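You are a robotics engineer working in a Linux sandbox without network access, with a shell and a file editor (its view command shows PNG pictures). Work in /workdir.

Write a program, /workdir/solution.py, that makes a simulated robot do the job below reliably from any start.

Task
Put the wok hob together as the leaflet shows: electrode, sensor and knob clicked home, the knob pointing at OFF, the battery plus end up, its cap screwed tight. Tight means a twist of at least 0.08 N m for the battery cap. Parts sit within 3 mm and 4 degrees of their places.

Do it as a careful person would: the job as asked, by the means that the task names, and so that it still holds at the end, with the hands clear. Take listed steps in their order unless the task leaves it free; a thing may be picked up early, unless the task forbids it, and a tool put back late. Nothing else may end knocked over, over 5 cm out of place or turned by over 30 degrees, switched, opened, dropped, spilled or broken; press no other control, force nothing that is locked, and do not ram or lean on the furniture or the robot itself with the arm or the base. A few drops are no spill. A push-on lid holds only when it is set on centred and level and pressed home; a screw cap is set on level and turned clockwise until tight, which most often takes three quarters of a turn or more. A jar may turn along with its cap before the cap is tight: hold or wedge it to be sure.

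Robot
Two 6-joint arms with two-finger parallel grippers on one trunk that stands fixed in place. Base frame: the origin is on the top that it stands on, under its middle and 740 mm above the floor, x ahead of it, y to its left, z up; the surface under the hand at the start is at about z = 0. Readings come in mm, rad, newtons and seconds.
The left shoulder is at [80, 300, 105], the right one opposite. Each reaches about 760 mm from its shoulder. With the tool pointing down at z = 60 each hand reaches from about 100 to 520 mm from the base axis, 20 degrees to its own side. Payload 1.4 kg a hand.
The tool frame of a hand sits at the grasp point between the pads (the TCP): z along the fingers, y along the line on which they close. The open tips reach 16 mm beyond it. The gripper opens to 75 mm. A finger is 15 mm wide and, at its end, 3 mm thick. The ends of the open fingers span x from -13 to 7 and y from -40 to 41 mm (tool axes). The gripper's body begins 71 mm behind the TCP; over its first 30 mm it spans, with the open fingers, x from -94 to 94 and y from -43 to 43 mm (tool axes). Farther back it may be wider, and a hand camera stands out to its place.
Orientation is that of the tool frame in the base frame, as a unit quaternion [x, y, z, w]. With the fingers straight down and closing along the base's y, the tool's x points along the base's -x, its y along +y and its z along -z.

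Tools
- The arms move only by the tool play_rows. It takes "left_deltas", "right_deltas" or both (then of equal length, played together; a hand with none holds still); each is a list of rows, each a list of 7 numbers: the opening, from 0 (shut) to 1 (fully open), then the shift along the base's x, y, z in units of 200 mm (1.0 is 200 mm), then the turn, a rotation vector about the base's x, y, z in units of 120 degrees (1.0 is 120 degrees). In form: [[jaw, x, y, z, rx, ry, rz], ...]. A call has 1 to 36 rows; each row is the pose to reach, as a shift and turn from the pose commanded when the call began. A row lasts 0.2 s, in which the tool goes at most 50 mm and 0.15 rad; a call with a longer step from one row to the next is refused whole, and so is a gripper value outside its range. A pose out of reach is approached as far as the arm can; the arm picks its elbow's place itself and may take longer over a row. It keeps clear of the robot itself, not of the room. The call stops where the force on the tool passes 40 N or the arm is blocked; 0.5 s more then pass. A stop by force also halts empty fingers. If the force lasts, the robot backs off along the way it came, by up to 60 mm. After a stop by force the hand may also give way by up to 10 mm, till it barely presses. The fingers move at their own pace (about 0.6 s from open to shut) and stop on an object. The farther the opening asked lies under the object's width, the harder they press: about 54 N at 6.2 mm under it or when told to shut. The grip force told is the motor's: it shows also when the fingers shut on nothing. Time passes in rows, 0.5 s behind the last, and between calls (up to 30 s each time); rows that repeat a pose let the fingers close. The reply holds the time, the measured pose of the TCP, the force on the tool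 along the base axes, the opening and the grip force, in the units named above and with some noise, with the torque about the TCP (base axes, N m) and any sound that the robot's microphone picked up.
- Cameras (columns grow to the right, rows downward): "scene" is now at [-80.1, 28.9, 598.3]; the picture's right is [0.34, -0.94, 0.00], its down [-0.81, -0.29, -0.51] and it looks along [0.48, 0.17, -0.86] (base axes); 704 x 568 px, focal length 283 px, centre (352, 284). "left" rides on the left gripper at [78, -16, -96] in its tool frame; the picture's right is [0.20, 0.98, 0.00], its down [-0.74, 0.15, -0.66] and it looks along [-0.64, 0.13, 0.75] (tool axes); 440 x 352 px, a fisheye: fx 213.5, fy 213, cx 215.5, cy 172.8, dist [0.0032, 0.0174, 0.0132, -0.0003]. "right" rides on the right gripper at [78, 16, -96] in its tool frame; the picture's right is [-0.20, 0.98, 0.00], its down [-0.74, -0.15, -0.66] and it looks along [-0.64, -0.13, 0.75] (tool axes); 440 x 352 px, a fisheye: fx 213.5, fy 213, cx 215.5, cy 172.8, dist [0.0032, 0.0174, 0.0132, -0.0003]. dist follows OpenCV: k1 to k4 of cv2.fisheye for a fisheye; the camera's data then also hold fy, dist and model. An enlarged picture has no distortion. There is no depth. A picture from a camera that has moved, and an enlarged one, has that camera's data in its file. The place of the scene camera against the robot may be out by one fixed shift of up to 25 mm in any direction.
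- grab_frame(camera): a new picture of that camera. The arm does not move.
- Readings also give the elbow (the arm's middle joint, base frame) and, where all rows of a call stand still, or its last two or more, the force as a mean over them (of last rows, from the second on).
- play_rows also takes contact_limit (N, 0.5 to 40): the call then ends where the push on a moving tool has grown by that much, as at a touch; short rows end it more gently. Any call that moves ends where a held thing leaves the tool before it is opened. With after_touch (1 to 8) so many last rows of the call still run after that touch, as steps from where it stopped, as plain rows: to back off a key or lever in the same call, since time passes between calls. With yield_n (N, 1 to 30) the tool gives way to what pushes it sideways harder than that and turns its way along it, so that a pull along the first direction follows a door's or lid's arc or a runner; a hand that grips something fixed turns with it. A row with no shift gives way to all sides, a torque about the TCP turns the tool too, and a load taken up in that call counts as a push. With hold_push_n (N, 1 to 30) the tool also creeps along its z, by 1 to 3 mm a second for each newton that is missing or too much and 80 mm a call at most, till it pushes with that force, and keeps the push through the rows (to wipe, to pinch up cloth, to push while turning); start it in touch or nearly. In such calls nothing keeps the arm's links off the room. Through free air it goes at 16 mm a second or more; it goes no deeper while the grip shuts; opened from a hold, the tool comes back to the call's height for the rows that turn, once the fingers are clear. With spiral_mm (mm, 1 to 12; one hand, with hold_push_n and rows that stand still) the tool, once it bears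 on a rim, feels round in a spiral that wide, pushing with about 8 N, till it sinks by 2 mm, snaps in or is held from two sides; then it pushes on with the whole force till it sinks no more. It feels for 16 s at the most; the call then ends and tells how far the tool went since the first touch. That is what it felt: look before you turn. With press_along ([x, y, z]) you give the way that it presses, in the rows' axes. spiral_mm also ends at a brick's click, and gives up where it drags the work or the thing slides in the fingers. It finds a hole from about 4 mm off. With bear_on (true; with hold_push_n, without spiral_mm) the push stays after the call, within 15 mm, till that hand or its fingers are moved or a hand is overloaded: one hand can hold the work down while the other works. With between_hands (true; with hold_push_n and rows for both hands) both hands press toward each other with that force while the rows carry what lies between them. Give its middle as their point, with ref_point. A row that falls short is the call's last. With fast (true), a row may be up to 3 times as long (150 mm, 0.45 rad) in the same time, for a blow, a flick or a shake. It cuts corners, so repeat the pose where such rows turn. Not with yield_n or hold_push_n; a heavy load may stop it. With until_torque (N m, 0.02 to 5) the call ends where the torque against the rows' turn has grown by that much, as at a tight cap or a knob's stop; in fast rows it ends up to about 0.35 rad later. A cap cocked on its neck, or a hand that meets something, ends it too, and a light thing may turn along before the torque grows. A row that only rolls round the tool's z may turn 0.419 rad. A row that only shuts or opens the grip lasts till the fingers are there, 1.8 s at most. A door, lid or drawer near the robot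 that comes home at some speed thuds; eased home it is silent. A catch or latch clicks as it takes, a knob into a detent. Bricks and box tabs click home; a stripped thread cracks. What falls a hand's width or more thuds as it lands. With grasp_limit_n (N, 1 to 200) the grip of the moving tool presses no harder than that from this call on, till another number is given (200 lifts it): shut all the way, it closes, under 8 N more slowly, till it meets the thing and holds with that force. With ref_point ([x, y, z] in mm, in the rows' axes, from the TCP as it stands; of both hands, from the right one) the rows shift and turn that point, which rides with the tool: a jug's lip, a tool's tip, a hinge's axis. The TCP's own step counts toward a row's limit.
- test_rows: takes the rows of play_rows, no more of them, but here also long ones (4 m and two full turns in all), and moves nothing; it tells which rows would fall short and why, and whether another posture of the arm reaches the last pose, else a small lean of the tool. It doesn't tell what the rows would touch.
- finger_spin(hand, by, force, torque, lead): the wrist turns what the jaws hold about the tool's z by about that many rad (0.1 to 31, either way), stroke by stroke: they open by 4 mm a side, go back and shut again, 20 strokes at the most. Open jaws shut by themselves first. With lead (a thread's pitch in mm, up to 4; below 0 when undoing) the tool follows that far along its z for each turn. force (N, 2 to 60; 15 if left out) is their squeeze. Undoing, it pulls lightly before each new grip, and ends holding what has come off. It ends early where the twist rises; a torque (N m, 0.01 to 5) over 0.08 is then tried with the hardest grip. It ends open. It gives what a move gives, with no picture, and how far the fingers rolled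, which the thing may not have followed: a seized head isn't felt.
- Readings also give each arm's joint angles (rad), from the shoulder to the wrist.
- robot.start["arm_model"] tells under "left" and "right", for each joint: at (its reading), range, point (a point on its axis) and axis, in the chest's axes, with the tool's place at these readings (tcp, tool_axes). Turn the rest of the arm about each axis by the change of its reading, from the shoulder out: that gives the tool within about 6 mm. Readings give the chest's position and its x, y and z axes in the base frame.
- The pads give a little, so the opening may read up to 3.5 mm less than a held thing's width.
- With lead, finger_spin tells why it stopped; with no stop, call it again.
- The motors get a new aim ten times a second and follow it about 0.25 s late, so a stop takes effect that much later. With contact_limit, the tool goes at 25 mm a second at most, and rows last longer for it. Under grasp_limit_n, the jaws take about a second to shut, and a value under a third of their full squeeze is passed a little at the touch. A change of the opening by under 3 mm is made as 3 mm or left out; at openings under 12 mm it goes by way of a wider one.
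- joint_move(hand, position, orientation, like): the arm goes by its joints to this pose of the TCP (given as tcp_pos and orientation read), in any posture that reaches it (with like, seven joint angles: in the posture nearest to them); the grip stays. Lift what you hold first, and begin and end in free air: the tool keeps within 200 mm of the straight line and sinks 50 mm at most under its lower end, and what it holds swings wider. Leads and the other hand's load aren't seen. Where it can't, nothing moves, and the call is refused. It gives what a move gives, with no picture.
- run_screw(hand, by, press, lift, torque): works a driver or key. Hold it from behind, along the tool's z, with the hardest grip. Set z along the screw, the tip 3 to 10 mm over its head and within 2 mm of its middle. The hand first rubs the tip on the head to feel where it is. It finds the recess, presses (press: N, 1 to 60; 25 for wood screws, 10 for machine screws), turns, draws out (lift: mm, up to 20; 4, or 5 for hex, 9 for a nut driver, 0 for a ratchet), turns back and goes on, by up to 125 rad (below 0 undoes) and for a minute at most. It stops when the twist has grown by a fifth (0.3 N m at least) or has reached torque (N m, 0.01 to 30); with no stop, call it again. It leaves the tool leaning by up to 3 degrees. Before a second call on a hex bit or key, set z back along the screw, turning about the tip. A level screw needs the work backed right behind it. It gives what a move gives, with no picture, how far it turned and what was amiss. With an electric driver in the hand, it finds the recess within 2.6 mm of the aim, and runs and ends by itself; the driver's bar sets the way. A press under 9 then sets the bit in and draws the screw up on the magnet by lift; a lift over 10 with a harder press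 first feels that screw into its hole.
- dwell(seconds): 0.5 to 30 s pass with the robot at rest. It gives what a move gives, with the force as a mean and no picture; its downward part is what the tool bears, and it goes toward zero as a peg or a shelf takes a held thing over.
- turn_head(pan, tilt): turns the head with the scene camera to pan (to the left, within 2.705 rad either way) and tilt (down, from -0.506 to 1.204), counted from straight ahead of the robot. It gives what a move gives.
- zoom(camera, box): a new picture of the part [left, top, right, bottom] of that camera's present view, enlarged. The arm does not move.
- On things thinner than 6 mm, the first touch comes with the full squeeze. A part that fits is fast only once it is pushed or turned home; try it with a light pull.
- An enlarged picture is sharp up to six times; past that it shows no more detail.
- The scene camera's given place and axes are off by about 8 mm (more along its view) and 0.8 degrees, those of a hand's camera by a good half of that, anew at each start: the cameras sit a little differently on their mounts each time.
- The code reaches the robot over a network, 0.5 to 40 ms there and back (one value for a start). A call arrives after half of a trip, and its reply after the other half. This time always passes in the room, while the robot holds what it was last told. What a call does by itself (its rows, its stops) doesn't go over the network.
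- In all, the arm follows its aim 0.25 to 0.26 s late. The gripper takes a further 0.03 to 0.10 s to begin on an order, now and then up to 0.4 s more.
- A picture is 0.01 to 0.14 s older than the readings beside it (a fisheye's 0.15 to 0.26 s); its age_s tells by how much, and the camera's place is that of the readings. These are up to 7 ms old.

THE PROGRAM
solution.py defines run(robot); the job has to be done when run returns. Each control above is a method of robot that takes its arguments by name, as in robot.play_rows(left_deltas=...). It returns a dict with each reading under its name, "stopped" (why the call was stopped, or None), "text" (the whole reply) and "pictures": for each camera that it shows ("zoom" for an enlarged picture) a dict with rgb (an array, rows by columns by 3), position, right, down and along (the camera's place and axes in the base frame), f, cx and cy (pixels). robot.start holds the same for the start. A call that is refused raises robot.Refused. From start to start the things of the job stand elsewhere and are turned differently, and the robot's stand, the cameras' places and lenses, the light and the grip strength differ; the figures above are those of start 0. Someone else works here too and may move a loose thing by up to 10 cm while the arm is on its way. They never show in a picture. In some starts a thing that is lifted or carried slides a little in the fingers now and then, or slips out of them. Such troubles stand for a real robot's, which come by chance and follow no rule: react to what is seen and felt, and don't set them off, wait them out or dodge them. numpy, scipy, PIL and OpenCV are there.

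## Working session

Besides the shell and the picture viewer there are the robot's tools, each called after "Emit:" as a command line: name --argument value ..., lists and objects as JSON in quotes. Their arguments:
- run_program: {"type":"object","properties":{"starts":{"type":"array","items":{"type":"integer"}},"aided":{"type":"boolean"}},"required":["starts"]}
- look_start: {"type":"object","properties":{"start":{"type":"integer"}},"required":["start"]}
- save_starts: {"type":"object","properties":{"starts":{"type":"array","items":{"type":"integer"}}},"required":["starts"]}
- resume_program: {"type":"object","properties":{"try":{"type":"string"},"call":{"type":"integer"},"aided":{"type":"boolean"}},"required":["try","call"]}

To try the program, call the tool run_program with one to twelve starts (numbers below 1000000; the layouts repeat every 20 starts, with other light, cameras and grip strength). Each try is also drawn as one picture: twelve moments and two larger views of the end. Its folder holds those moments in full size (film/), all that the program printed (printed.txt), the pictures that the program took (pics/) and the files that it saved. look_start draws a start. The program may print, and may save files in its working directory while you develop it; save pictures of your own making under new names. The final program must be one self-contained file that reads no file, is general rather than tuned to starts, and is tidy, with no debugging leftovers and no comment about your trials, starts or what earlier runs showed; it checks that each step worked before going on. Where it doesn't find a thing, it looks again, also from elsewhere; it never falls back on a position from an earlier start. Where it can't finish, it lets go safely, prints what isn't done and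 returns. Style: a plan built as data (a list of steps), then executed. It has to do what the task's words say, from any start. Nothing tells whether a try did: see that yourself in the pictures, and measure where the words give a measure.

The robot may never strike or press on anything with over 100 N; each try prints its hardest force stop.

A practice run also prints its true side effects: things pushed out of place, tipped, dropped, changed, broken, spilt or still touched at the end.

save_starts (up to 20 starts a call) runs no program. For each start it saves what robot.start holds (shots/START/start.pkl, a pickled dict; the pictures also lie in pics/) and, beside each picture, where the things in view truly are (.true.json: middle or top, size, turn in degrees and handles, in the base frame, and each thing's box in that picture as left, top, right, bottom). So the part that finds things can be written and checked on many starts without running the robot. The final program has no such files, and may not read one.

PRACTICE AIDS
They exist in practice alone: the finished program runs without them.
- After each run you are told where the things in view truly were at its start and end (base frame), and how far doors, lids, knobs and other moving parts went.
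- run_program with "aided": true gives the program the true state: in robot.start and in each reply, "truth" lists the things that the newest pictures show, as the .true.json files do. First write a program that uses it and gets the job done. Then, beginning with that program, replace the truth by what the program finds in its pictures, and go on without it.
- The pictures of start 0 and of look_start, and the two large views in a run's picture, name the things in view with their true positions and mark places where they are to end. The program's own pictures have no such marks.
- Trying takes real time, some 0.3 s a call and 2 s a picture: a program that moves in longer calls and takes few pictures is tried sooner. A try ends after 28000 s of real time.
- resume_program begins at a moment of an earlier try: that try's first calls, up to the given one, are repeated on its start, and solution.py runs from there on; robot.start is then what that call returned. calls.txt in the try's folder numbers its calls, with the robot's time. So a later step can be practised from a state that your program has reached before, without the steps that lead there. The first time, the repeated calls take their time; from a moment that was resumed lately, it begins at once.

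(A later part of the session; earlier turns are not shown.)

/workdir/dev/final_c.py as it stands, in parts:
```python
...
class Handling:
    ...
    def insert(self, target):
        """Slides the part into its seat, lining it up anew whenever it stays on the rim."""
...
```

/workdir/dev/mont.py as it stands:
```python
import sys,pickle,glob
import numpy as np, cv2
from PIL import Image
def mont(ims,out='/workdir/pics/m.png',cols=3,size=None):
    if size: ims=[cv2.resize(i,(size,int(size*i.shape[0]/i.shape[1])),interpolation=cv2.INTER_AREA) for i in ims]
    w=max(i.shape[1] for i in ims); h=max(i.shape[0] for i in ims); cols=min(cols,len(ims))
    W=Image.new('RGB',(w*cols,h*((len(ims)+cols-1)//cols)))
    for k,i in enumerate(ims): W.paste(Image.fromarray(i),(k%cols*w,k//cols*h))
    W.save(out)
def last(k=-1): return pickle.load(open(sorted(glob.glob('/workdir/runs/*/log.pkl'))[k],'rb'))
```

Emit:
run_program --starts '[170,171,172,173,174,175,176,177,178,179]'

```text
start 170: the program ran to its end; ended at 972 s after 1012 calls; force stops 0; side effects: none; picture: runs/044_start170/film.png
truly, at the start (base frame, mm): burner head middle [464.0, -175.0, 32.0], turned -90.0 degrees; flame ring middle [464.0, -308.0, 19.0], turned -90.0 degrees; ring cover middle [321.0, -286.0, 19.0], turned -6.0 degrees; inner flame crown middle [204.0, -127.0, 12.0], turned -180.0 degrees; inner flame cover middle [167.0, -335.0, 8.0], turned -3.0 degrees; wok stand middle [420.0, 285.0, 49.0], turned -90.0 degrees; knob collar middle [280.0, 316.0, 17.0], turned -17.0 degrees; hob battery middle [247.0, -335.0, 37.0], turned -90.0 degrees; spark electrode middle [278.0, -159.0, 18.0], turned -116.0 degrees; flame sensor middle [183.0, -234.0, 7.0],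 turned -166.0 degrees; hob knob middle [204.0, 187.0, 20.0], turned -88.0 degrees; battery cap middle [252.0, 458.0, 13.0], turned -50.0 degrees; orange t-shirt middle [368.0, -478.0, 36.0], its own corners (two of the hem, then the upper outer ends) [[372.0, -557.0, 5.0], [364.0, -485.0, 5.0], [466.0, -429.0, 5.0], [291.0, -533.0, 5.0]], the middle of its top edge [391.0, -394.0, 9.0], 21% lying open; washing basket middle [377.0, -481.0, 40.0], turned 0.0 degrees; gas rail leaflet middle [641.0, 265.0, 133.0], turned -90.0 degrees; wok hob case middle [372.0, 30.0, 53.0], turned -90.0 degrees
truly, at the end (base frame, mm): burner head middle [407.0, 30.0, 100.0], turned -60.0 degrees; flame ring middle [407.0, 31.0, 105.0], turned -41.0 degrees; ring cover middle [407.0, 29.0, 113.0], turned 63.0 degrees; inner flame crown middle [408.0, 30.0, 121.0], turned -153.0 degrees; inner flame cover middle [408.0, 30.0, 133.0], turned -34.0 degrees; wok stand middle [408.0, 29.0, 109.0], turned -90.0 degrees; knob collar middle [272.0, -45.0, 77.0], turned -112.0 degrees; hob battery middle [271.0, 105.0, 67.0], turned 19.0 degrees; spark electrode middle [361.0, 74.0, 97.0], turned 80.0 degrees; flame sensor middle [361.0, -14.0, 98.0], turned -60.0 degrees; hob knob middle [272.0, -45.0, 95.0], turned -89.0 degrees; battery cap middle [272.0, 105.0, 85.0], turned -158.0 degrees; orange t-shirt middle [368.0, -478.0, 36.0], its own corners (two of the hem, then the upper outer ends) [[372.0, -557.0, 5.0], [364.0, -485.0, 5.0], [466.0, -429.0, 5.0], [291.0, -533.0, 5.0]], the middle of its top edge [391.0, -394.0, 9.0], 21% lying open; washing basket middle [377.0, -481.0, 40.0], turned 0.0 degrees; checked tea towel middle [405.0, 570.0, 21.0], its own corners [[261.0,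 570.0, 1.0], [417.0, 506.0, 1.0], [503.0, 634.0, 1.0], [368.0, 613.0, 4.0]], 22% lying open; gas rail leaflet middle [641.0, 265.0, 133.0], turned -90.0 degrees
knob: the knob lies otherwise than it seemed
The hob is assembled.

start 171: the program ran to its end; ended at 1004 s after 1044 calls; force stops 0; side effects: none; picture: runs/044_start171/film.png
truly, at the start (base frame, mm): burner head middle [464.0, 25.0, 32.0], turned -90.0 degrees; flame ring middle [464.0, -108.0, 19.0], turned -90.0 degrees; ring cover middle [323.0, -92.0, 19.0], turned -18.0 degrees; inner flame crown middle [371.0, 21.0, 23.0], turned 141.0 degrees; inner flame cover middle [158.0, -62.0, 8.0], turned 108.0 degrees; wok stand middle [420.0, 485.0, 49.0], turned -90.0 degrees; knob collar middle [317.0, 635.0, 14.0], turned 33.0 degrees; hob battery middle [175.0, -148.0, 25.0], turned -69.0 degrees; spark electrode middle [206.0, 58.0, 6.0], turned 159.0 degrees; flame sensor middle [203.0, -115.0, 10.0], turned -164.0 degrees; battery cap middle [197.0, 529.0, 13.0], turned -67.0 degrees; orange t-shirt middle [368.0, -278.0, 36.0], its own corners (two of the hem, then the upper outer ends) [[372.0, -357.0, 5.0], [364.0, -285.0, 5.0], [466.0, -229.0, 5.0], [291.0, -333.0, 5.0]], the middle of its top edge [391.0, -194.0, 9.0], 21% lying open; wok hob case middle [372.0, 230.0, 53.0], turned -90.0 degrees; washing basket middle [377.0, -281.0, 40.0], turned 0.0 degrees; wok hob work board middle [372.0, 230.0, 13.0], turned -90.0 degrees; gas rail leaflet middle [641.0, 465.0, 133.0], turned -90.0 degrees
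truly, at the end (base frame, mm): burner head middle [407.0, 230.0, 100.0], turned -73.0 degrees; flame ring middle [406.0, 230.0, 105.0], turned -43.0 degrees; ring cover middle [406.0, 230.0, 113.0], turned 14.0 degrees; inner flame crown middle [407.0, 231.0, 121.0], turned -176.0 degrees; inner flame cover middle [407.0, 231.0, 133.0], turned 178.0 degrees; wok stand middle [407.0, 230.0, 109.0], turned -180.0 degrees; knob collar middle [271.0, 155.0, 77.0], turned -129.0 degrees; spark electrode middle [361.0, 274.0, 97.0], turned 165.0 degrees; flame sensor middle [361.0, 186.0, 98.0], turned -96.0 degrees; hob knob middle [272.0, 155.0, 95.0], turned -89.0 degrees; battery cap middle [272.0, 305.0, 85.0], turned -67.0 degrees; wok hob case middle [372.0, 230.0, 53.0], turned -90.0 degrees; orange t-shirt middle [368.0, -278.0, 36.0], its own corners (two of the hem, then the upper outer ends) [[372.0, -357.0, 5.0], [364.0, -285.0, 5.0], [466.0, -229.0, 5.0], [291.0, -333.0, 5.0]], the middle of its top edge [391.0, -194.0, 9.0], 21% lying open; washing basket middle [377.0, -281.0, 40.0], turned 0.0 degrees; wok hob work board middle [372.0, 230.0, 13.0], turned -90.0 degrees; gas rail leaflet middle [641.0, 465.0, 133.0], turned -90.0 degrees
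The hob is assembled.

start 172: the program ran to its end; ended at 896 s after 962 calls; force stops 0; side effects: none; picture: runs/044_start172/film.png
truly, at the start (base frame, mm): burner head middle [464.0, 25.0, 32.0], turned -90.0 degrees; flame ring middle [464.0, -108.0, 19.0], turned -90.0 degrees; ring cover middle [336.0, -108.0, 19.0], turned -90.0 degrees; inner flame crown middle [348.0, 1.0, 23.0], turned -94.0 degrees; inner flame cover middle [227.0, 58.0, 20.0], turned 147.0 degrees; wok stand middle [420.0, 485.0, 49.0], turned -90.0 degrees; knob collar middle [382.0, 622.0, 17.0], turned -16.0 degrees; hob battery middle [176.0, -138.0, 25.0], turned -159.0 degrees; spark electrode middle [155.0, -41.0, 6.0], turned -159.0 degrees; flame sensor middle [158.0, -87.0, 7.0], turned 58.0 degrees; hob knob middle [206.0, 446.0, 21.0], turned -94.0 degrees; battery cap middle [172.0, 597.0, 13.0], turned -35.0 degrees; orange t-shirt middle [368.0, -278.0, 36.0], its own corners (two of the hem, then the upper outer ends) [[372.0, -357.0, 5.0], [364.0, -285.0, 5.0], [466.0, -229.0, 5.0], [291.0, -333.0, 5.0]], the middle of its top edge [391.0, -194.0, 9.0], 21% lying open; wok hob case middle [372.0, 230.0, 53.0], turned -90.0 degrees; washing basket middle [377.0, -281.0, 40.0], turned 0.0 degrees; wok hob work board middle [372.0, 230.0, 13.0], turned -90.0 degrees
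truly, at the end (base frame, mm): burner head middle [407.0, 230.0, 100.0], turned -67.0 degrees; flame ring middle [407.0, 230.0, 105.0], turned -45.0 degrees; ring cover middle [407.0, 231.0, 113.0], turned -46.0 degrees; inner flame crown middle [407.0, 230.0, 121.0], turned -63.0 degrees; inner flame cover middle [406.0, 230.0, 133.0], turned 157.0 degrees; wok stand middle [406.0, 230.0, 109.0], turned -180.0 degrees; knob collar middle [271.0, 155.0, 77.0], turned -84.0 degrees; hob battery middle [271.0, 305.0, 67.0], turned -66.0 degrees; spark electrode middle [361.0, 274.0, 97.0], turned -130.0 degrees; flame sensor middle [361.0, 186.0, 98.0], turned -116.0 degrees; hob knob middle [272.0, 155.0, 95.0], turned -91.0 degrees; battery cap middle [272.0, 305.0, 85.0], turned -114.0 degrees; orange t-shirt middle [368.0, -278.0, 36.0], its own corners (two of the hem, then the upper outer ends) [[372.0, -357.0, 5.0], [364.0, -285.0, 5.0], [466.0, -229.0, 5.0], [291.0, -333.0, 5.0]], the middle of its top edge [391.0, -194.0, 9.0], 21% lying open; washing basket middle [377.0, -281.0, 40.0], turned 0.0 degrees; wok hob case middle [372.0, 230.0, 53.0], turned -90.0 degrees; wok hob work board middle [372.0, 230.0, 13.0], turned -90.0 degrees
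crown cover: the crown cover is not where it was
The hob is assembled.

start 173: the program ran to its end; ended at 930 s after 989 calls; force stops 0; side effects: none; picture: runs/044_start173/film.png
truly, at the start (base frame, mm): burner head middle [464.0, -75.0, 32.0], turned -90.0 degrees; flame ring middle [464.0, -208.0, 19.0], turned -90.0 degrees; ring cover middle [336.0, -208.0, 19.0], turned -90.0 degrees; inner flame crown middle [369.0, -40.0, 23.0], turned 75.0 degrees; inner flame cover middle [257.0, -67.0, 20.0], turned -162.0 degrees; wok stand middle [408.0, 401.0, 49.0], turned -179.0 degrees; knob collar middle [262.0, 390.0, 17.0], turned -90.0 degrees; hob battery middle [188.0, -274.0, 25.0], turned 158.0 degrees; spark electrode middle [206.0, -130.0, 6.0], turned -24.0 degrees; flame sensor middle [182.0, -191.0, 7.0], turned -61.0 degrees; hob knob middle [186.0, 274.0, 13.0], turned 53.0 degrees; battery cap middle [197.0, 440.0, 13.0], turned -167.0 degrees; orange t-shirt middle [368.0, -378.0, 36.0], its own corners (two of the hem, then the upper outer ends) [[372.0, -457.0, 5.0], [364.0, -385.0, 5.0], [466.0, -329.0, 5.0], [291.0, -433.0, 5.0]], the middle of its top edge [391.0, -294.0, 9.0], 21% lying open; washing basket middle [377.0, -381.0, 40.0], turned 0.0 degrees; wok hob case middle [372.0, 130.0, 53.0], turned -90.0 degrees; wok hob work board middle [372.0, 130.0, 13.0], turned -90.0 degrees
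truly, at the end (base frame, mm): burner head middle [408.0, 130.0, 100.0], turned -85.0 degrees; flame ring middle [407.0, 130.0, 105.0], turned -18.0 degrees; ring cover middle [407.0, 130.0, 113.0], turned -30.0 degrees; inner flame crown middle [407.0, 130.0, 121.0], turned 113.0 degrees; inner flame cover middle [407.0, 131.0, 133.0], turned -136.0 degrees; wok stand middle [406.0, 130.0, 109.0], turned 90.0 degrees; knob collar middle [271.0, 55.0, 77.0], turned 169.0 degrees; hob battery middle [272.0, 204.0, 67.0], turned -95.0 degrees; spark electrode middle [361.0, 174.0, 97.0], turned 147.0 degrees; flame sensor middle [361.0, 86.0, 98.0], turned -57.0 degrees; hob knob middle [272.0, 55.0, 95.0], turned -90.0 degrees; battery cap middle [272.0, 205.0, 85.0], turned 175.0 degrees; orange t-shirt middle [368.0, -378.0, 36.0], its own corners (two of the hem, then the upper outer ends) [[372.0, -457.0, 5.0], [364.0, -385.0, 5.0], [466.0, -329.0, 5.0], [291.0, -433.0, 5.0]], the middle of its top edge [391.0, -294.0, 9.0], 21% lying open; washing basket middle [377.0, -381.0, 40.0], turned 0.0 degrees; gas rail leaflet middle [641.0, 365.0, 133.0], turned -90.0 degrees; wok hob case middle [372.0, 130.0, 53.0], turned -90.0 degrees
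The hob is assembled.

start 174: the program ran to its end; ended at 771 s after 858 calls; force stops 0; side effects: none; picture: runs/044_start174/film.png
truly, at the start (base frame, mm): burner head middle [457.0, -89.0, 32.0], turned -2.0 degrees; flame ring middle [464.0, -208.0, 19.0], turned -90.0 degrees; ring cover middle [336.0, -208.0, 19.0], turned -90.0 degrees; inner flame crown middle [323.0, -44.0, 23.0], turned -50.0 degrees; inner flame cover middle [173.0, -43.0, 8.0], turned -159.0 degrees; wok stand middle [420.0, 385.0, 49.0], turned -90.0 degrees; knob collar middle [262.0, 390.0, 17.0], turned -90.0 degrees; hob battery middle [170.0, -239.0, 25.0], turned -67.0 degrees; spark electrode middle [164.0, -137.0, 6.0], turned 109.0 degrees; flame sensor middle [247.0, -180.0, 36.0], turned -90.0 degrees; hob knob middle [186.0, 258.0, 13.0], turned 98.0 degrees; orange t-shirt middle [368.0, -378.0, 36.0], its own corners (two of the hem, then the upper outer ends) [[372.0, -457.0, 5.0], [364.0, -385.0, 5.0], [466.0, -329.0, 5.0], [291.0, -433.0, 5.0]], the middle of its top edge [391.0, -294.0, 9.0], 21% lying open; washing basket middle [377.0, -381.0, 40.0], turned 0.0 degrees; wok hob case middle [372.0, 130.0, 53.0], turned -90.0 degrees; wok hob work board middle [372.0, 130.0, 13.0], turned -90.0 degrees; gas rail leaflet middle [641.0, 365.0, 133.0], turned -90.0 degrees
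truly, at the end (base frame, mm): burner head middle [407.0, 130.0, 100.0], turned 5.0 degrees; flame ring middle [407.0, 131.0, 105.0], turned -11.0 degrees; ring cover middle [408.0, 130.0, 113.0], turned -37.0 degrees; inner flame crown middle [407.0, 130.0, 121.0], turned 27.0 degrees; inner flame cover middle [406.0, 130.0, 133.0], turned -112.0 degrees; wok stand middle [406.0, 130.0, 109.0], turned 180.0 degrees; knob collar middle [271.0, 55.0, 77.0], turned -174.0 degrees; spark electrode middle [361.0, 174.0, 97.0], turned 105.0 degrees; flame sensor middle [361.0, 86.0, 98.0], turned -63.0 degrees; hob knob middle [272.0, 55.0, 95.0], turned -89.0 degrees; battery cap middle [272.0, 205.0, 85.0], turned -85.0 degrees; orange t-shirt middle [368.0, -378.0, 36.0], its own corners (two of the hem, then the upper outer ends) [[372.0, -457.0, 5.0], [364.0, -385.0, 5.0], [466.0, -329.0, 5.0], [291.0, -433.0, 5.0]], the middle of its top edge [391.0, -294.0, 9.0], 21% lying open; washing basket middle [377.0, -381.0, 40.0], turned 0.0 degrees; wok hob case middle [372.0, 130.0, 53.0], turned -90.0 degrees; light switch rocker middle [735.0, -400.0, 583.0], turned to 7.0 degrees (shut -7.0, open 7.0); gas rail leaflet middle [641.0, 365.0, 133.0], turned -90.0 degrees
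truly, parts that move: light switch rocker turns from -7 (shut) to 7 (open) degrees: 7 at the start, 7 to 7 on the way, 7 at the end
The hob is assembled.

start 175: the program ran to its end; ended at 1797 s after 1284 calls; force stops 0; side effects: none; picture: runs/044_start175/film.png
truly, at the start (base frame, mm): burner head middle [464.0, -225.0, 32.0], turned -90.0 degrees; flame ring middle [464.0, -358.0, 19.0], turned -90.0 degrees; ring cover middle [336.0, -358.0, 19.0], turned -90.0 degrees; inner flame crown middle [187.0, -177.0, 11.0], turned 70.0 degrees; inner flame cover middle [161.0, -264.0, 8.0], turned -31.0 degrees; wok stand middle [433.0, 282.0, 49.0], turned -94.0 degrees; knob collar middle [280.0, 255.0, 17.0], turned 120.0 degrees; spark electrode middle [278.0, -269.0, 18.0], turned -178.0 degrees; flame sensor middle [201.0, -331.0, 7.0], turned 62.0 degrees; hob knob middle [163.0, 184.0, 13.0], turned 14.0 degrees; battery cap middle [224.0, 340.0, 25.0], turned -103.0 degrees; wok hob leaflet middle [641.0, -255.0, 133.0], turned -90.0 degrees; checked tea towel middle [405.0, 520.0, 21.0], its own corners [[261.0, 520.0, 1.0], [417.0, 456.0, 1.0], [503.0, 584.0, 1.0], [368.0, 563.0, 4.0]], 22% lying open; orange t-shirt middle [368.0, -528.0, 36.0], its own corners (two of the hem, then the upper outer ends) [[372.0, -607.0, 5.0], [364.0, -535.0, 5.0], [466.0, -479.0, 5.0], [291.0, -583.0, 5.0]], the middle of its top edge [391.0, -444.0, 9.0], 21% lying open; gas rail leaflet middle [641.0, 215.0, 133.0], turned -90.0 degrees; washing basket middle [377.0, -531.0, 40.0], turned 0.0 degrees
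truly, at the end (base frame, mm): burner head middle [464.0, -225.0, 32.0], turned -90.0 degrees; flame ring middle [464.0, -358.0, 19.0], turned -90.0 degrees; ring cover middle [336.0, -358.0, 19.0], turned -90.0 degrees; inner flame crown middle [187.0, -177.0, 11.0], turned 70.0 degrees; inner flame cover middle [161.0, -264.0, 8.0], turned -31.0 degrees; wok stand middle [433.0, 282.0, 49.0], turned -94.0 degrees; knob collar middle [280.0, 255.0, 17.0], turned 120.0 degrees; hob battery middle [199.0, -445.0, 7.0], turned 49.0 degrees; spark electrode middle [361.0, 24.0, 97.0], turned 62.0 degrees; hob knob middle [163.0, 184.0, 13.0], turned 14.0 degrees; battery cap middle [224.0, 340.0, 25.0], turned -103.0 degrees; orange t-shirt middle [368.0, -528.0, 36.0], its own corners (two of the hem, then the upper outer ends) [[372.0, -607.0, 5.0], [364.0, -535.0, 5.0], [466.0, -479.0, 5.0], [291.0, -583.0, 5.0]], the middle of its top edge [391.0, -444.0, 9.0], 21% lying open; checked tea towel middle [405.0, 520.0, 21.0], its own corners [[261.0, 520.0, 1.0], [417.0, 456.0, 1.0], [503.0, 584.0, 1.0], [368.0, 563.0, 4.0]], 22% lying open; washing basket middle [377.0, -531.0, 40.0], turned 0.0 degrees
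sensor: the sensor is not where it was
sensor: the sensor is not where it was
sensor: the fingers do not get down around the sensor
sensor: the sensor is not where it was
sensor: the sensor is not between the pads
sensor: the fingers do not get down around the sensor
sensor: the sensor is not between the pads
sensor: no hold brings the sensor to its seat
sensor: the right arm was halted: out of reach, approached as far as the arm can: row 2 (row 2: the arm would meet the robot's body; short by 4.0 mm and 0.0 rad)
sensor: the sensor is not where it was
Not done: sensor, burner head, flame ring, ring cover, crown, crown cover, collar, battery, knob, battery cap, wok stand

start 176: the program ran to its end; ended at 890 s after 899 calls; force stops 0; side effects: none; picture: runs/044_start176/film.png
truly, at the start (base frame, mm): burner head middle [464.0, -75.0, 32.0], turned -90.0 degrees; flame ring middle [464.0, -208.0, 19.0], turned -90.0 degrees; ring cover middle [336.0, -208.0, 19.0], turned -90.0 degrees; inner flame crown middle [384.0, -70.0, 23.0], turned -179.0 degrees; inner flame cover middle [149.0, -67.0, 8.0], turned 77.0 degrees; wok stand middle [420.0, 456.0, 49.0], turned -90.0 degrees; knob collar middle [262.0, 390.0, 17.0], turned -90.0 degrees; hob battery middle [150.0, -255.0, 25.0], turned 104.0 degrees; spark electrode middle [203.0, -71.0, 6.0], turned -173.0 degrees; flame sensor middle [205.0, -205.0, 6.0], turned -159.0 degrees; hob knob middle [219.0, 318.0, 25.0], turned -155.0 degrees; orange t-shirt middle [368.0, -378.0, 36.0], its own corners (two of the hem, then the upper outer ends) [[372.0, -457.0, 5.0], [364.0, -385.0, 5.0], [466.0, -329.0, 5.0], [291.0, -433.0, 5.0]], the middle of its top edge [391.0, -294.0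, 9.0], 21% lying open; washing basket middle [377.0, -381.0, 40.0], turned 0.0 degrees; wok hob case middle [372.0, 130.0, 53.0], turned -90.0 degrees; wok hob work board middle [372.0, 130.0, 13.0], turned -90.0 degrees; gas rail leaflet middle [641.0, 365.0, 133.0], turned -90.0 degrees
truly, at the end (base frame, mm): burner head middle [407.0, 130.0, 100.0], turned -80.0 degrees; flame ring middle [407.0, 130.0, 105.0], turned -9.0 degrees; ring cover middle [408.0, 129.0, 113.0], turned -33.0 degrees; inner flame crown middle [408.0, 130.0, 121.0], turned 157.0 degrees; inner flame cover middle [408.0, 130.0, 133.0], turned 124.0 degrees; wok stand middle [407.0, 129.0, 109.0], turned 180.0 degrees; knob collar middle [271.0, 55.0, 77.0], turned 165.0 degrees; hob battery middle [271.0, 205.0, 67.0], turned -105.0 degrees; spark electrode middle [361.0, 174.0, 97.0], turned 114.0 degrees; flame sensor middle [361.0, 86.0, 98.0], turned -45.0 degrees; hob knob middle [272.0, 55.0, 95.0], turned -90.0 degrees; battery cap middle [272.0, 205.0, 85.0], turned -103.0 degrees; orange t-shirt middle [368.0, -378.0, 36.0], its own corners (two of the hem, then the upper outer ends) [[372.0, -457.0, 5.0], [364.0, -385.0, 5.0], [466.0, -329.0, 5.0], [291.0, -433.0, 5.0]], the middle of its top edge [391.0, -294.0, 9.0], 21% lying open; washing basket middle [377.0, -381.0, 40.0], turned 0.0 degrees; gas rail leaflet middle [641.0, 365.0, 133.0], turned -90.0 degrees; wok hob case middle [372.0, 130.0, 53.0], turned -90.0 degrees
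The hob is assembled.

start 177: the program ran to its end; ended at 890 s after 941 calls; force stops 0; side effects: none; picture: runs/044_start177/film.png
truly, at the start (base frame, mm): burner head middle [464.0, -175.0, 32.0], turned -90.0 degrees; flame ring middle [464.0, -308.0, 19.0], turned -90.0 degrees; ring cover middle [336.0, -308.0, 19.0], turned -90.0 degrees; inner flame crown middle [368.0, -164.0, 23.0], turned -161.0 degrees; inner flame cover middle [234.0, -137.0, 20.0], turned -8.0 degrees; wok stand middle [420.0, 285.0, 49.0], turned -90.0 degrees; knob collar middle [276.0, 302.0, 17.0], turned -81.0 degrees; hob battery middle [195.0, -375.0, 25.0], turned 68.0 degrees; spark electrode middle [173.0, -235.0, 6.0], turned -167.0 degrees; flame sensor middle [159.0, -286.0, 7.0], turned -40.0 degrees; hob knob middle [157.0, 156.0, 13.0], turned 66.0 degrees; battery cap middle [188.0, 399.0, 13.0], turned 1.0 degrees; orange t-shirt middle [368.0, -478.0, 36.0], its own corners (two of the hem, then the upper outer ends) [[372.0, -557.0, 5.0], [364.0, -485.0, 5.0], [466.0, -429.0, 5.0], [291.0, -533.0, 5.0]], the middle of its top edge [391.0, -394.0, 9.0], 21% lying open; washing basket middle [377.0, -481.0, 40.0], turned 0.0 degrees; gas rail leaflet middle [641.0, 265.0, 133.0], turned -90.0 degrees; wok hob leaflet middle [651.0, -191.0, 133.0], turned -91.0 degrees
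truly, at the end (base frame, mm): burner head middle [407.0, 30.0, 100.0], turned -65.0 degrees; flame ring middle [407.0, 31.0, 105.0], turned -33.0 degrees; ring cover middle [407.0, 29.0, 113.0], turned -32.0 degrees; inner flame crown middle [407.0, 31.0, 121.0], turned -103.0 degrees; inner flame cover middle [407.0, 31.0, 133.0], turned -54.0 degrees; wok stand middle [408.0, 29.0, 109.0], turned -90.0 degrees; knob collar middle [272.0, -45.0, 77.0], turned -175.0 degrees; hob battery middle [272.0, 105.0, 67.0], turned 79.0 degrees; spark electrode middle [361.0, 74.0, 97.0], turned 171.0 degrees; flame sensor middle [361.0, -14.0, 98.0], turned 167.0 degrees; hob knob middle [272.0, -45.0, 95.0], turned -90.0 degrees; battery cap middle [272.0, 105.0, 85.0], turned -128.0 degrees; orange t-shirt middle [368.0, -478.0, 36.0], its own corners (two of the hem, then the upper outer ends) [[372.0, -557.0, 5.0], [364.0, -485.0, 5.0], [466.0, -429.0, 5.0], [291.0, -533.0, 5.0]], the middle of its top edge [391.0, -394.0, 9.0], 21% lying open; washing basket middle [377.0, -481.0, 40.0], turned 0.0 degrees; checked tea towel middle [405.0, 570.0, 21.0], its own corners [[261.0, 570.0, 1.0], [417.0, 506.0, 1.0], [503.0, 634.0, 1.0], [368.0, 613.0, 4.0]], 22% lying open; gas rail leaflet middle [641.0, 265.0, 133.0], turned -90.0 degrees
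The hob is assembled.

start 178: the program ran to its end; ended at 1072 s after 1189 calls; force stops 0; side effects: none; picture: runs/044_start178/film.png
truly, at the start (base frame, mm): burner head middle [464.0, -75.0, 32.0], turned -90.0 degrees; flame ring middle [464.0, -208.0, 19.0], turned -90.0 degrees; ring cover middle [336.0, -208.0, 19.0], turned -90.0 degrees; inner flame crown middle [305.0, -114.0, 23.0], turned 149.0 degrees; inner flame cover middle [154.0, -257.0, 8.0], turned 27.0 degrees; wok stand middle [420.0, 385.0, 49.0], turned -90.0 degrees; knob collar middle [262.0, 390.0, 17.0], turned -90.0 degrees; hob battery middle [209.0, -236.0, 25.0], turned -65.0 degrees; spark electrode middle [205.0, -99.0, 6.0], turned -19.0 degrees; flame sensor middle [153.0, -157.0, 7.0], turned -68.0 degrees; hob knob middle [158.0, 235.0, 13.0], turned 45.0 degrees; battery cap middle [196.0, 473.0, 13.0], turned 45.0 degrees; orange t-shirt middle [368.0, -378.0, 36.0], its own corners (two of the hem, then the upper outer ends) [[372.0, -457.0, 5.0], [364.0, -385.0, 5.0], [466.0, -329.0, 5.0], [291.0, -433.0, 5.0]], the middle of its top edge [391.0, -294.0, 9.0], 21% lying open; washing basket middle [377.0, -381.0, 40.0], turned 0.0 degrees; wok hob case middle [372.0, 130.0, 53.0], turned -90.0 degrees; wok hob work board middle [372.0, 130.0, 13.0], turned -90.0 degrees
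truly, at the end (base frame, mm): burner head middle [407.0, 130.0, 100.0], turned -80.0 degrees; flame ring middle [406.0, 131.0, 105.0], turned -19.0 degrees; ring cover middle [405.0, 130.0, 113.0], turned -56.0 degrees; inner flame crown middle [406.0, 130.0, 121.0], turned -139.0 degrees; inner flame cover middle [406.0, 130.0, 133.0], turned -48.0 degrees; wok stand middle [407.0, 131.0, 109.0], turned -180.0 degrees; knob collar middle [272.0, 55.0, 77.0], turned 179.0 degrees; spark electrode middle [361.0, 174.0, 97.0], turned 80.0 degrees; flame sensor middle [361.0, 86.0, 98.0], turned -74.0 degrees; hob knob middle [272.0, 55.0, 95.0], turned -90.0 degrees; battery cap middle [272.0, 205.0, 85.0], turned 4.0 degrees; orange t-shirt middle [368.0, -378.0, 36.0], its own corners (two of the hem, then the upper outer ends) [[372.0, -457.0, 5.0], [364.0, -385.0, 5.0], [466.0, -329.0, 5.0], [291.0, -433.0, 5.0]], the middle of its top edge [391.0, -294.0, 9.0], 21% lying open; washing basket middle [377.0, -381.0, 40.0], turned 0.0 degrees; gas rail leaflet middle [641.0, 365.0, 133.0], turned -90.0 degrees; wok hob case middle [372.0, 130.0, 53.0], turned -90.0 degrees; light switch rocker middle [735.0, -400.0, 583.0], turned to 7.0 degrees (shut -7.0, open 7.0)
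truly, parts that move: light switch rocker turns from -7 (shut) to 7 (open) degrees: 7 at the start, 7 to 7 on the way, 7 at the end
The hob is assembled.

start 179: the program ran to its end; ended at 1027 s after 1144 calls; force stops 0; side effects: none; picture: runs/044_start179/film.png
truly, at the start (base frame, mm): burner head middle [451.0, -170.0, 32.0], turned -180.0 degrees; flame ring middle [464.0, -308.0, 19.0], turned -90.0 degrees; ring cover middle [336.0, -308.0, 19.0], turned -90.0 degrees; inner flame crown middle [352.0, -170.0, 23.0], turned -90.0 degrees; inner flame cover middle [184.0, -305.0, 8.0], turned -9.0 degrees; wok stand middle [420.0, 285.0, 49.0], turned -90.0 degrees; knob collar middle [262.0, 290.0, 17.0], turned -90.0 degrees; spark electrode middle [231.0, -194.0, 18.0], turned 97.0 degrees; flame sensor middle [160.0, -222.0, 7.0], turned 161.0 degrees; hob knob middle [262.0, 210.0, 25.0], turned -65.0 degrees; battery cap middle [182.0, 336.0, 13.0], turned 168.0 degrees; orange t-shirt middle [368.0, -478.0, 36.0], its own corners (two of the hem, then the upper outer ends) [[372.0, -557.0, 5.0], [364.0, -485.0, 5.0], [466.0, -429.0, 5.0], [291.0, -533.0, 5.0]], the middle of its top edge [391.0, -394.0, 9.0], 21% lying open; washing basket middle [377.0, -481.0, 40.0], turned 0.0 degrees; gas rail leaflet middle [641.0, 265.0, 133.0], turned -90.0 degrees; wok hob leaflet middle [649.0, -237.0, 133.0], turned -91.0 degrees; wok hob case middle [372.0, 30.0, 53.0], turned -90.0 degrees
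truly, at the end (base frame, mm): burner head middle [407.0, 30.0, 100.0], turned -152.0 degrees; flame ring middle [408.0, 30.0, 105.0], turned -32.0 degrees; ring cover middle [407.0, 29.0, 113.0], turned -18.0 degrees; inner flame crown middle [407.0, 29.0, 121.0], turned -109.0 degrees; inner flame cover middle [407.0, 29.0, 133.0], turned 125.0 degrees; wok stand middle [408.0, 29.0, 109.0], turned -90.0 degrees; knob collar middle [271.0, -45.0, 77.0], turned -174.0 degrees; hob battery middle [272.0, 105.0, 67.0], turned 117.0 degrees; spark electrode middle [361.0, 74.0, 97.0], turned -176.0 degrees; flame sensor middle [361.0, -14.0, 98.0], turned -103.0 degrees; hob knob middle [272.0, -45.0, 95.0], turned -90.0 degrees; battery cap middle [272.0, 105.0, 85.0], turned -138.0 degrees; orange t-shirt middle [368.0, -478.0, 36.0], its own corners (two of the hem, then the upper outer ends) [[372.0, -557.0, 5.0], [364.0, -485.0, 5.0], [466.0, -429.0, 5.0], [291.0, -533.0, 5.0]], the middle of its top edge [391.0, -394.0, 9.0], 21% lying open; washing basket middle [377.0, -481.0, 40.0], turned 0.0 degrees; checked tea towel middle [405.0, 570.0, 21.0], its own corners [[261.0, 570.0, 1.0], [417.0, 506.0, 1.0], [503.0, 634.0, 1.0], [368.0, 613.0, 4.0]], 22% lying open; gas rail leaflet middle [641.0, 265.0, 133.0], turned -90.0 degrees
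battery cap: the battery cap is not where it was
The hob is assembled.
```

```bash
cd /workdir; ls runs/044_start175 | head; ls runs/044_start175/pics | wc -l; cat runs/044_start175/printed.txt; wc -l runs/044_start175/calls.txt; cmp solution.py dev/final_c.py && echo same
```

```text
calls.txt
film
film.png
pics
printed.txt
solution.py
1806
sensor: the sensor is not where it was
sensor: the sensor is not where it was
sensor: the fingers do not get down around the sensor
sensor: the sensor is not where it was
sensor: the sensor is not between the pads
sensor: the fingers do not get down around the sensor
sensor: the sensor is not between the pads
sensor: no hold brings the sensor to its seat
sensor: the right arm was halted: out of reach, approached as far as the arm can: row 2 (row 2: the arm would meet the robot's body; short by 4.0 mm and 0.0 rad)
sensor: the sensor is not where it was
Not done: sensor, burner head, flame ring, ring cover, crown, crown cover, collar, battery, knob, battery cap, wok stand
1284 runs/044_start175/calls.txt
same
```

View /workdir/runs/044_start175/film.png

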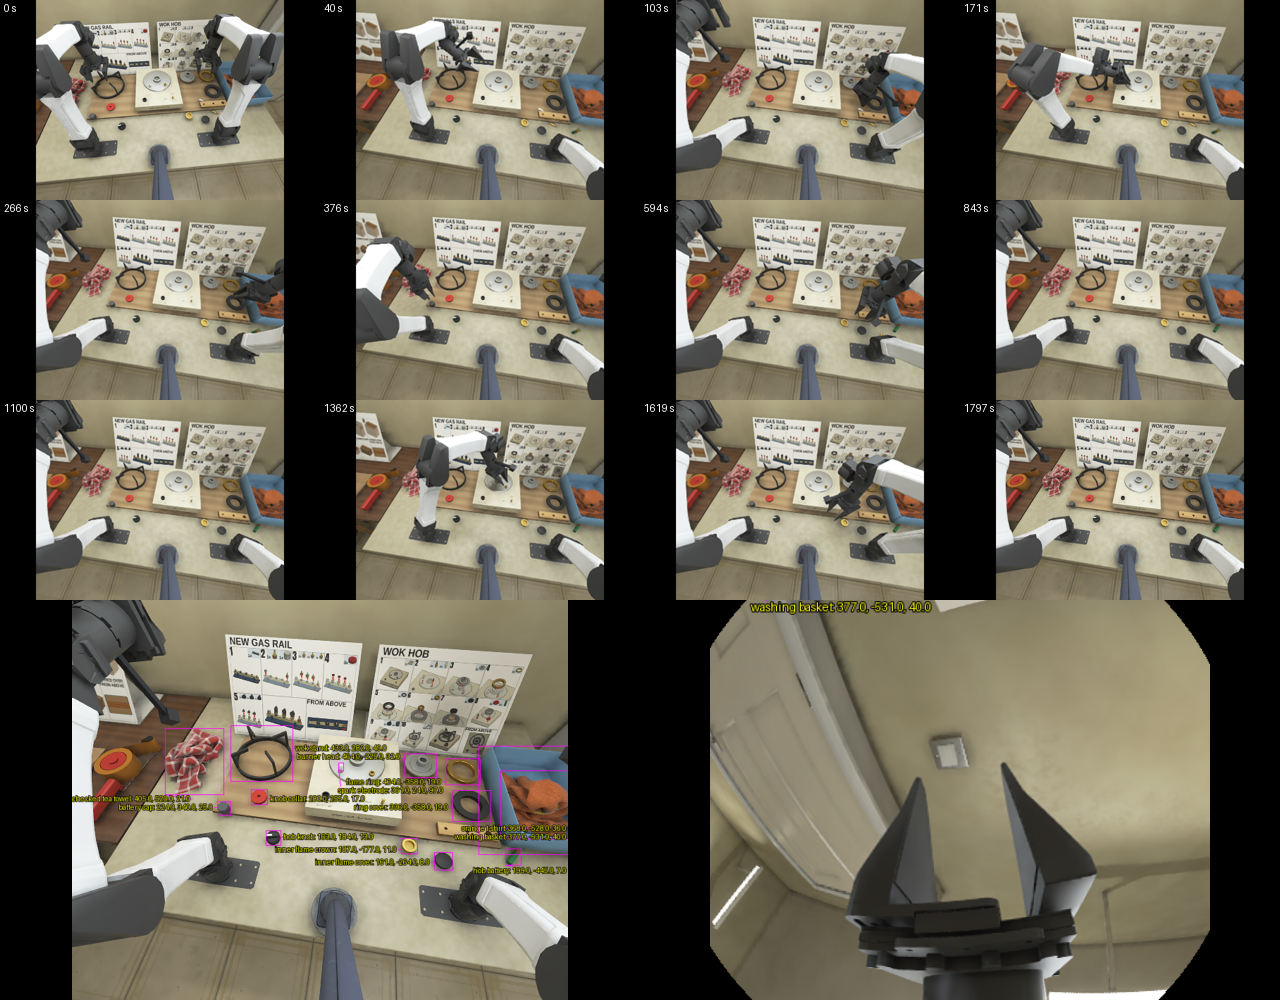

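```bash
cd /workdir; ls runs/044_start175/film; cat dev/pm.py; head -c 1500 runs/044_start175/calls.txt; ls runs/044_start175/pics | grep png | head -150 | tr '\n' ' '
```

```text
00_0s.png
01_40s.png
02_103s.png
03_171s.png
04_266s.png
05_376s.png
06_594s.png
07_843s.png
08_1100s.png
09_1362s.png
10_1619s.png
11_1797s.png
# montage of a run's own pics: pm.py run t0 t1 size cols [cam] [skip]
import sys,glob,os,json,cv2,numpy as np
from PIL import Image
from mont import mont
run=sorted(glob.glob(f'/workdir/runs/{sys.argv[1]}'))[-1]; t0,t1,size,cols=map(float,sys.argv[2:6])
cam=sys.argv[6] if len(sys.argv)>6 else ''
T={int(l.split()[0]):float(l.split()[1]) for l in open(run+'/calls.txt') if l.split()[0].isdigit()}
ims=[]
for f in sorted(glob.glob(run+'/pics/*.png'),key=lambda f:int(os.path.basename(f).split('_')[0])):
    n=int(os.path.basename(f).split('_')[0]); j=json.load(open(f[:-4]+'.json'))
    scene=j['position'][2]>560 and j['position'][0]<0
    if t0<=n<=t1 and (cam=='' or (cam=='scene')==scene):
        im=np.array(Image.open(f).convert('RGB')); s=size/max(im.shape[:2]); im=cv2.resize(im,None,fx=s,fy=s,interpolation=cv2.INTER_AREA)
        cv2.putText(im,f'{n} {T.get(n,0):.0f}s',(2,12),0,.45,(255,255,0)); ims.append(im)
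print(len(ims)); mont(ims,cols=int(cols))
1 4.2 s play_rows
2 7.7 s play_rows
3 8.9 s turn_head
4 8.9 s grab_frame
5 10.0 s zoom
6 10.2 s zoom
7 10.2 s zoom
8 15.5 s play_rows
9 15.5 s grab_frame
10 15.6 s zoom
11 22.9 s play_rows
12 22.9 s grab_frame
13 22.9 s zoom
14 26.7 s play_rows
15 26.8 s grab_frame
16 26.8 s zoom
17 32.9 s play_rows
18 33.0 s grab_frame
19 33.0 s zoom
20 37.4 s play_rows
21 37.4 s grab_frame
22 37.4 s zoom
23 39.9 s play_rows
24 39.9 s grab_frame
25 39.9 s zoom
26 42.5 s play_rows
27 42.5 s grab_frame
28 42.6 s zoom
29 47.0 s play_rows
30 51.8 s play_rows
31 51.8 s grab_frame
32 51.8 s zoom
33 59.0 s play_rows
34 59.0 s grab_frame
35 59.0 s zoom
36 62.8 s play_rows
37 62.8 s grab_frame
38 62.8 s zoom
39 65.8 s play_rows
40 65.8 s grab_frame
41 65.8 s zoom
42 69.2 s play_rows
43 69.3 s grab_frame
44 69.3 s zoom
45 71.3 s play_rows
46 71.3 s grab_frame
47 71.4 s zoom
48 73.6 s play_rows
49 73.7 s grab_frame
50 73.7 s zoom
51 80.1 s play_rows
52 80.2 s zoom
53 80.2 s zoom
54 80.2 s zoom
55 80.3 s zoom
56 80.3 s zoom
57 80.4 s zoom
58 80.5 s zoom
59 80.5 s zoom
60 80.5 s zoom
61 80.6 s zoom
62 80.6 s zoom
63 80.7 s zoom
64 80.7 s zoom
65 80.8 s zoom
66 80.8 s zoom
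67 85.0 s zoom
68 85.1 s zoom
69 85.1 s zoom
70 103.2 s play_rows
71 103.2 s zoom
72 103.2 s zoom
73 104.3 s play_rows
74 105.1 s play_rows
75 105.1 s zoom
76 105.1 s zoom
77 106.0 s play_rows
78 106.9 s play_rows
79 107.7 s play_rows
80 108.8 s play_rows
81 110.5 s play_rows
82 110.5 s zoom
83 110.6 s zoom
84 119.1 s play_rows
85 120.0000_left.png 000_right.png 000_scene.png 005_scene.png 006_zoom.png 007_zoom.png 008_zoom.png 011_left.png 012_zoom.png 015_left.png 016_zoom.png 018_left.png 019_zoom.png 022_left.png 023_zoom.png 025_left.png 026_zoom.png 029_left.png 030_zoom.png 032_left.png 033_zoom.png 037_right.png 038_zoom.png 041_right.png 042_zoom.png 044_right.png 045_zoom.png 048_right.png 049_zoom.png 051_right.png 052_zoom.png 055_right.png 056_zoom.png 058_right.png 059_zoom.png 062_zoom.png 063_zoom.png 064_zoom.png 065_zoom.png 066_zoom.png 067_zoom.png 068_zoom.png 069_zoom.png 070_zoom.png 071_zoom.png 072_zoom.png 073_zoom.png 074_zoom.png 075_zoom.png 076_zoom.png 077_zoom.png 078_zoom.png 079_zoom.png 082_zoom.png 083_zoom.png 086_zoom.png 087_zoom.png 094_zoom.png 095_zoom.png 099_zoom.png 1000_zoom.png 100_zoom.png 1021_zoom.png 1022_zoom.png 1023_zoom.png 1024_zoom.png 1025_zoom.png 1026_zoom.png 1027_zoom.png 1029_zoom.png 1030_zoom.png 1031_zoom.png 1032_zoom.png 1033_zoom.png 1034_zoom.png 1036_zoom.png 1037_zoom.png 1038_zoom.png 1039_zoom.png 1040_zoom.png 1041_zoom.png 1042_zoom.png 1043_zoom.png 1044_zoom.png 1045_zoom.png 1046_zoom.png 1047_zoom.png 1048_zoom.png 1049_zoom.png 104_zoom.png 1050_zoom.png 1052_zoom.png 1053_zoom.png 1054_zoom.png 1055_zoom.png 1056_zoom.png 1057_zoom.png 105_zoom.png 1060_zoom.png 1061_zoom.png 1062_zoom.png 1063_zoom.png 1066_zoom.png 1067_zoom.png 1068_zoom.png 1069_zoom.png 1072_zoom.png 1073_zoom.png 1074_zoom.png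 1075_zoom.png 1077_zoom.png 1078_zoom.png 1079_zoom.png 1080_zoom.png 1081_zoom.png 1082_zoom.png 1086_zoom.png 1087_zoom.png 1088_zoom.png 1089_zoom.png 1091_zoom.png 1092_zoom.png 1093_zoom.png 1094_zoom.png 1096_zoom.png 1097_zoom.png 1098_zoom.png 1099_zoom.png 1101_zoom.png 1102_zoom.png 1103_zoom.png 1104_zoom.png 1107_zoom.png 1108_zoom.png 1109_zoom.png 1110_zoom.png 1112_zoom.png 1113_zoom.png 1114_zoom.png 1115_zoom.png 1118_zoom.png 1119_zoom.png 1120_zoom.png 1121_zoom.png 1124_zoom.png 1125_zoom.png 1131_zoom.png 1132_zoom.png 1142_zoom.png 1143_zoom.png 
```

```bash
cd /workdir; python3 - <<'E'
import sys; sys.path.insert(0,'dev')
from PIL import Image
import numpy as np, glob, cv2
from mont import mont
ims=[]
for f in sorted(glob.glob('runs/044_start175/film/*.png')):
    im=np.array(Image.open(f).convert('RGB'))
    print(f, im.shape)
    c=im[150:420,400:704]
    c=cv2.resize(c,None,fx=1.3,fy=1.3,interpolation=cv2.INTER_CUBIC)
    cv2.putText(c,f.split('/')[-1],(2,12),0,.45,(255,255,0))
    ims.append(c)
mont(ims,cols=4)
E
```

```text
runs/044_start175/film/00_0s.png (400, 640, 3)
runs/044_start175/film/01_40s.png (400, 640, 3)
runs/044_start175/film/02_103s.png (400, 640, 3)
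runs/044_start175/film/03_171s.png (400, 640, 3)
runs/044_start175/film/04_266s.png (400, 640, 3)
runs/044_start175/film/05_376s.png (400, 640, 3)
runs/044_start175/film/06_594s.png (400, 640, 3)
runs/044_start175/film/07_843s.png (400, 640, 3)
runs/044_start175/film/08_1100s.png (400, 640, 3)
runs/044_start175/film/09_1362s.png (400, 640, 3)
runs/044_start175/film/10_1619s.png (400, 640, 3)
runs/044_start175/film/11_1797s.png (400, 640, 3)
```

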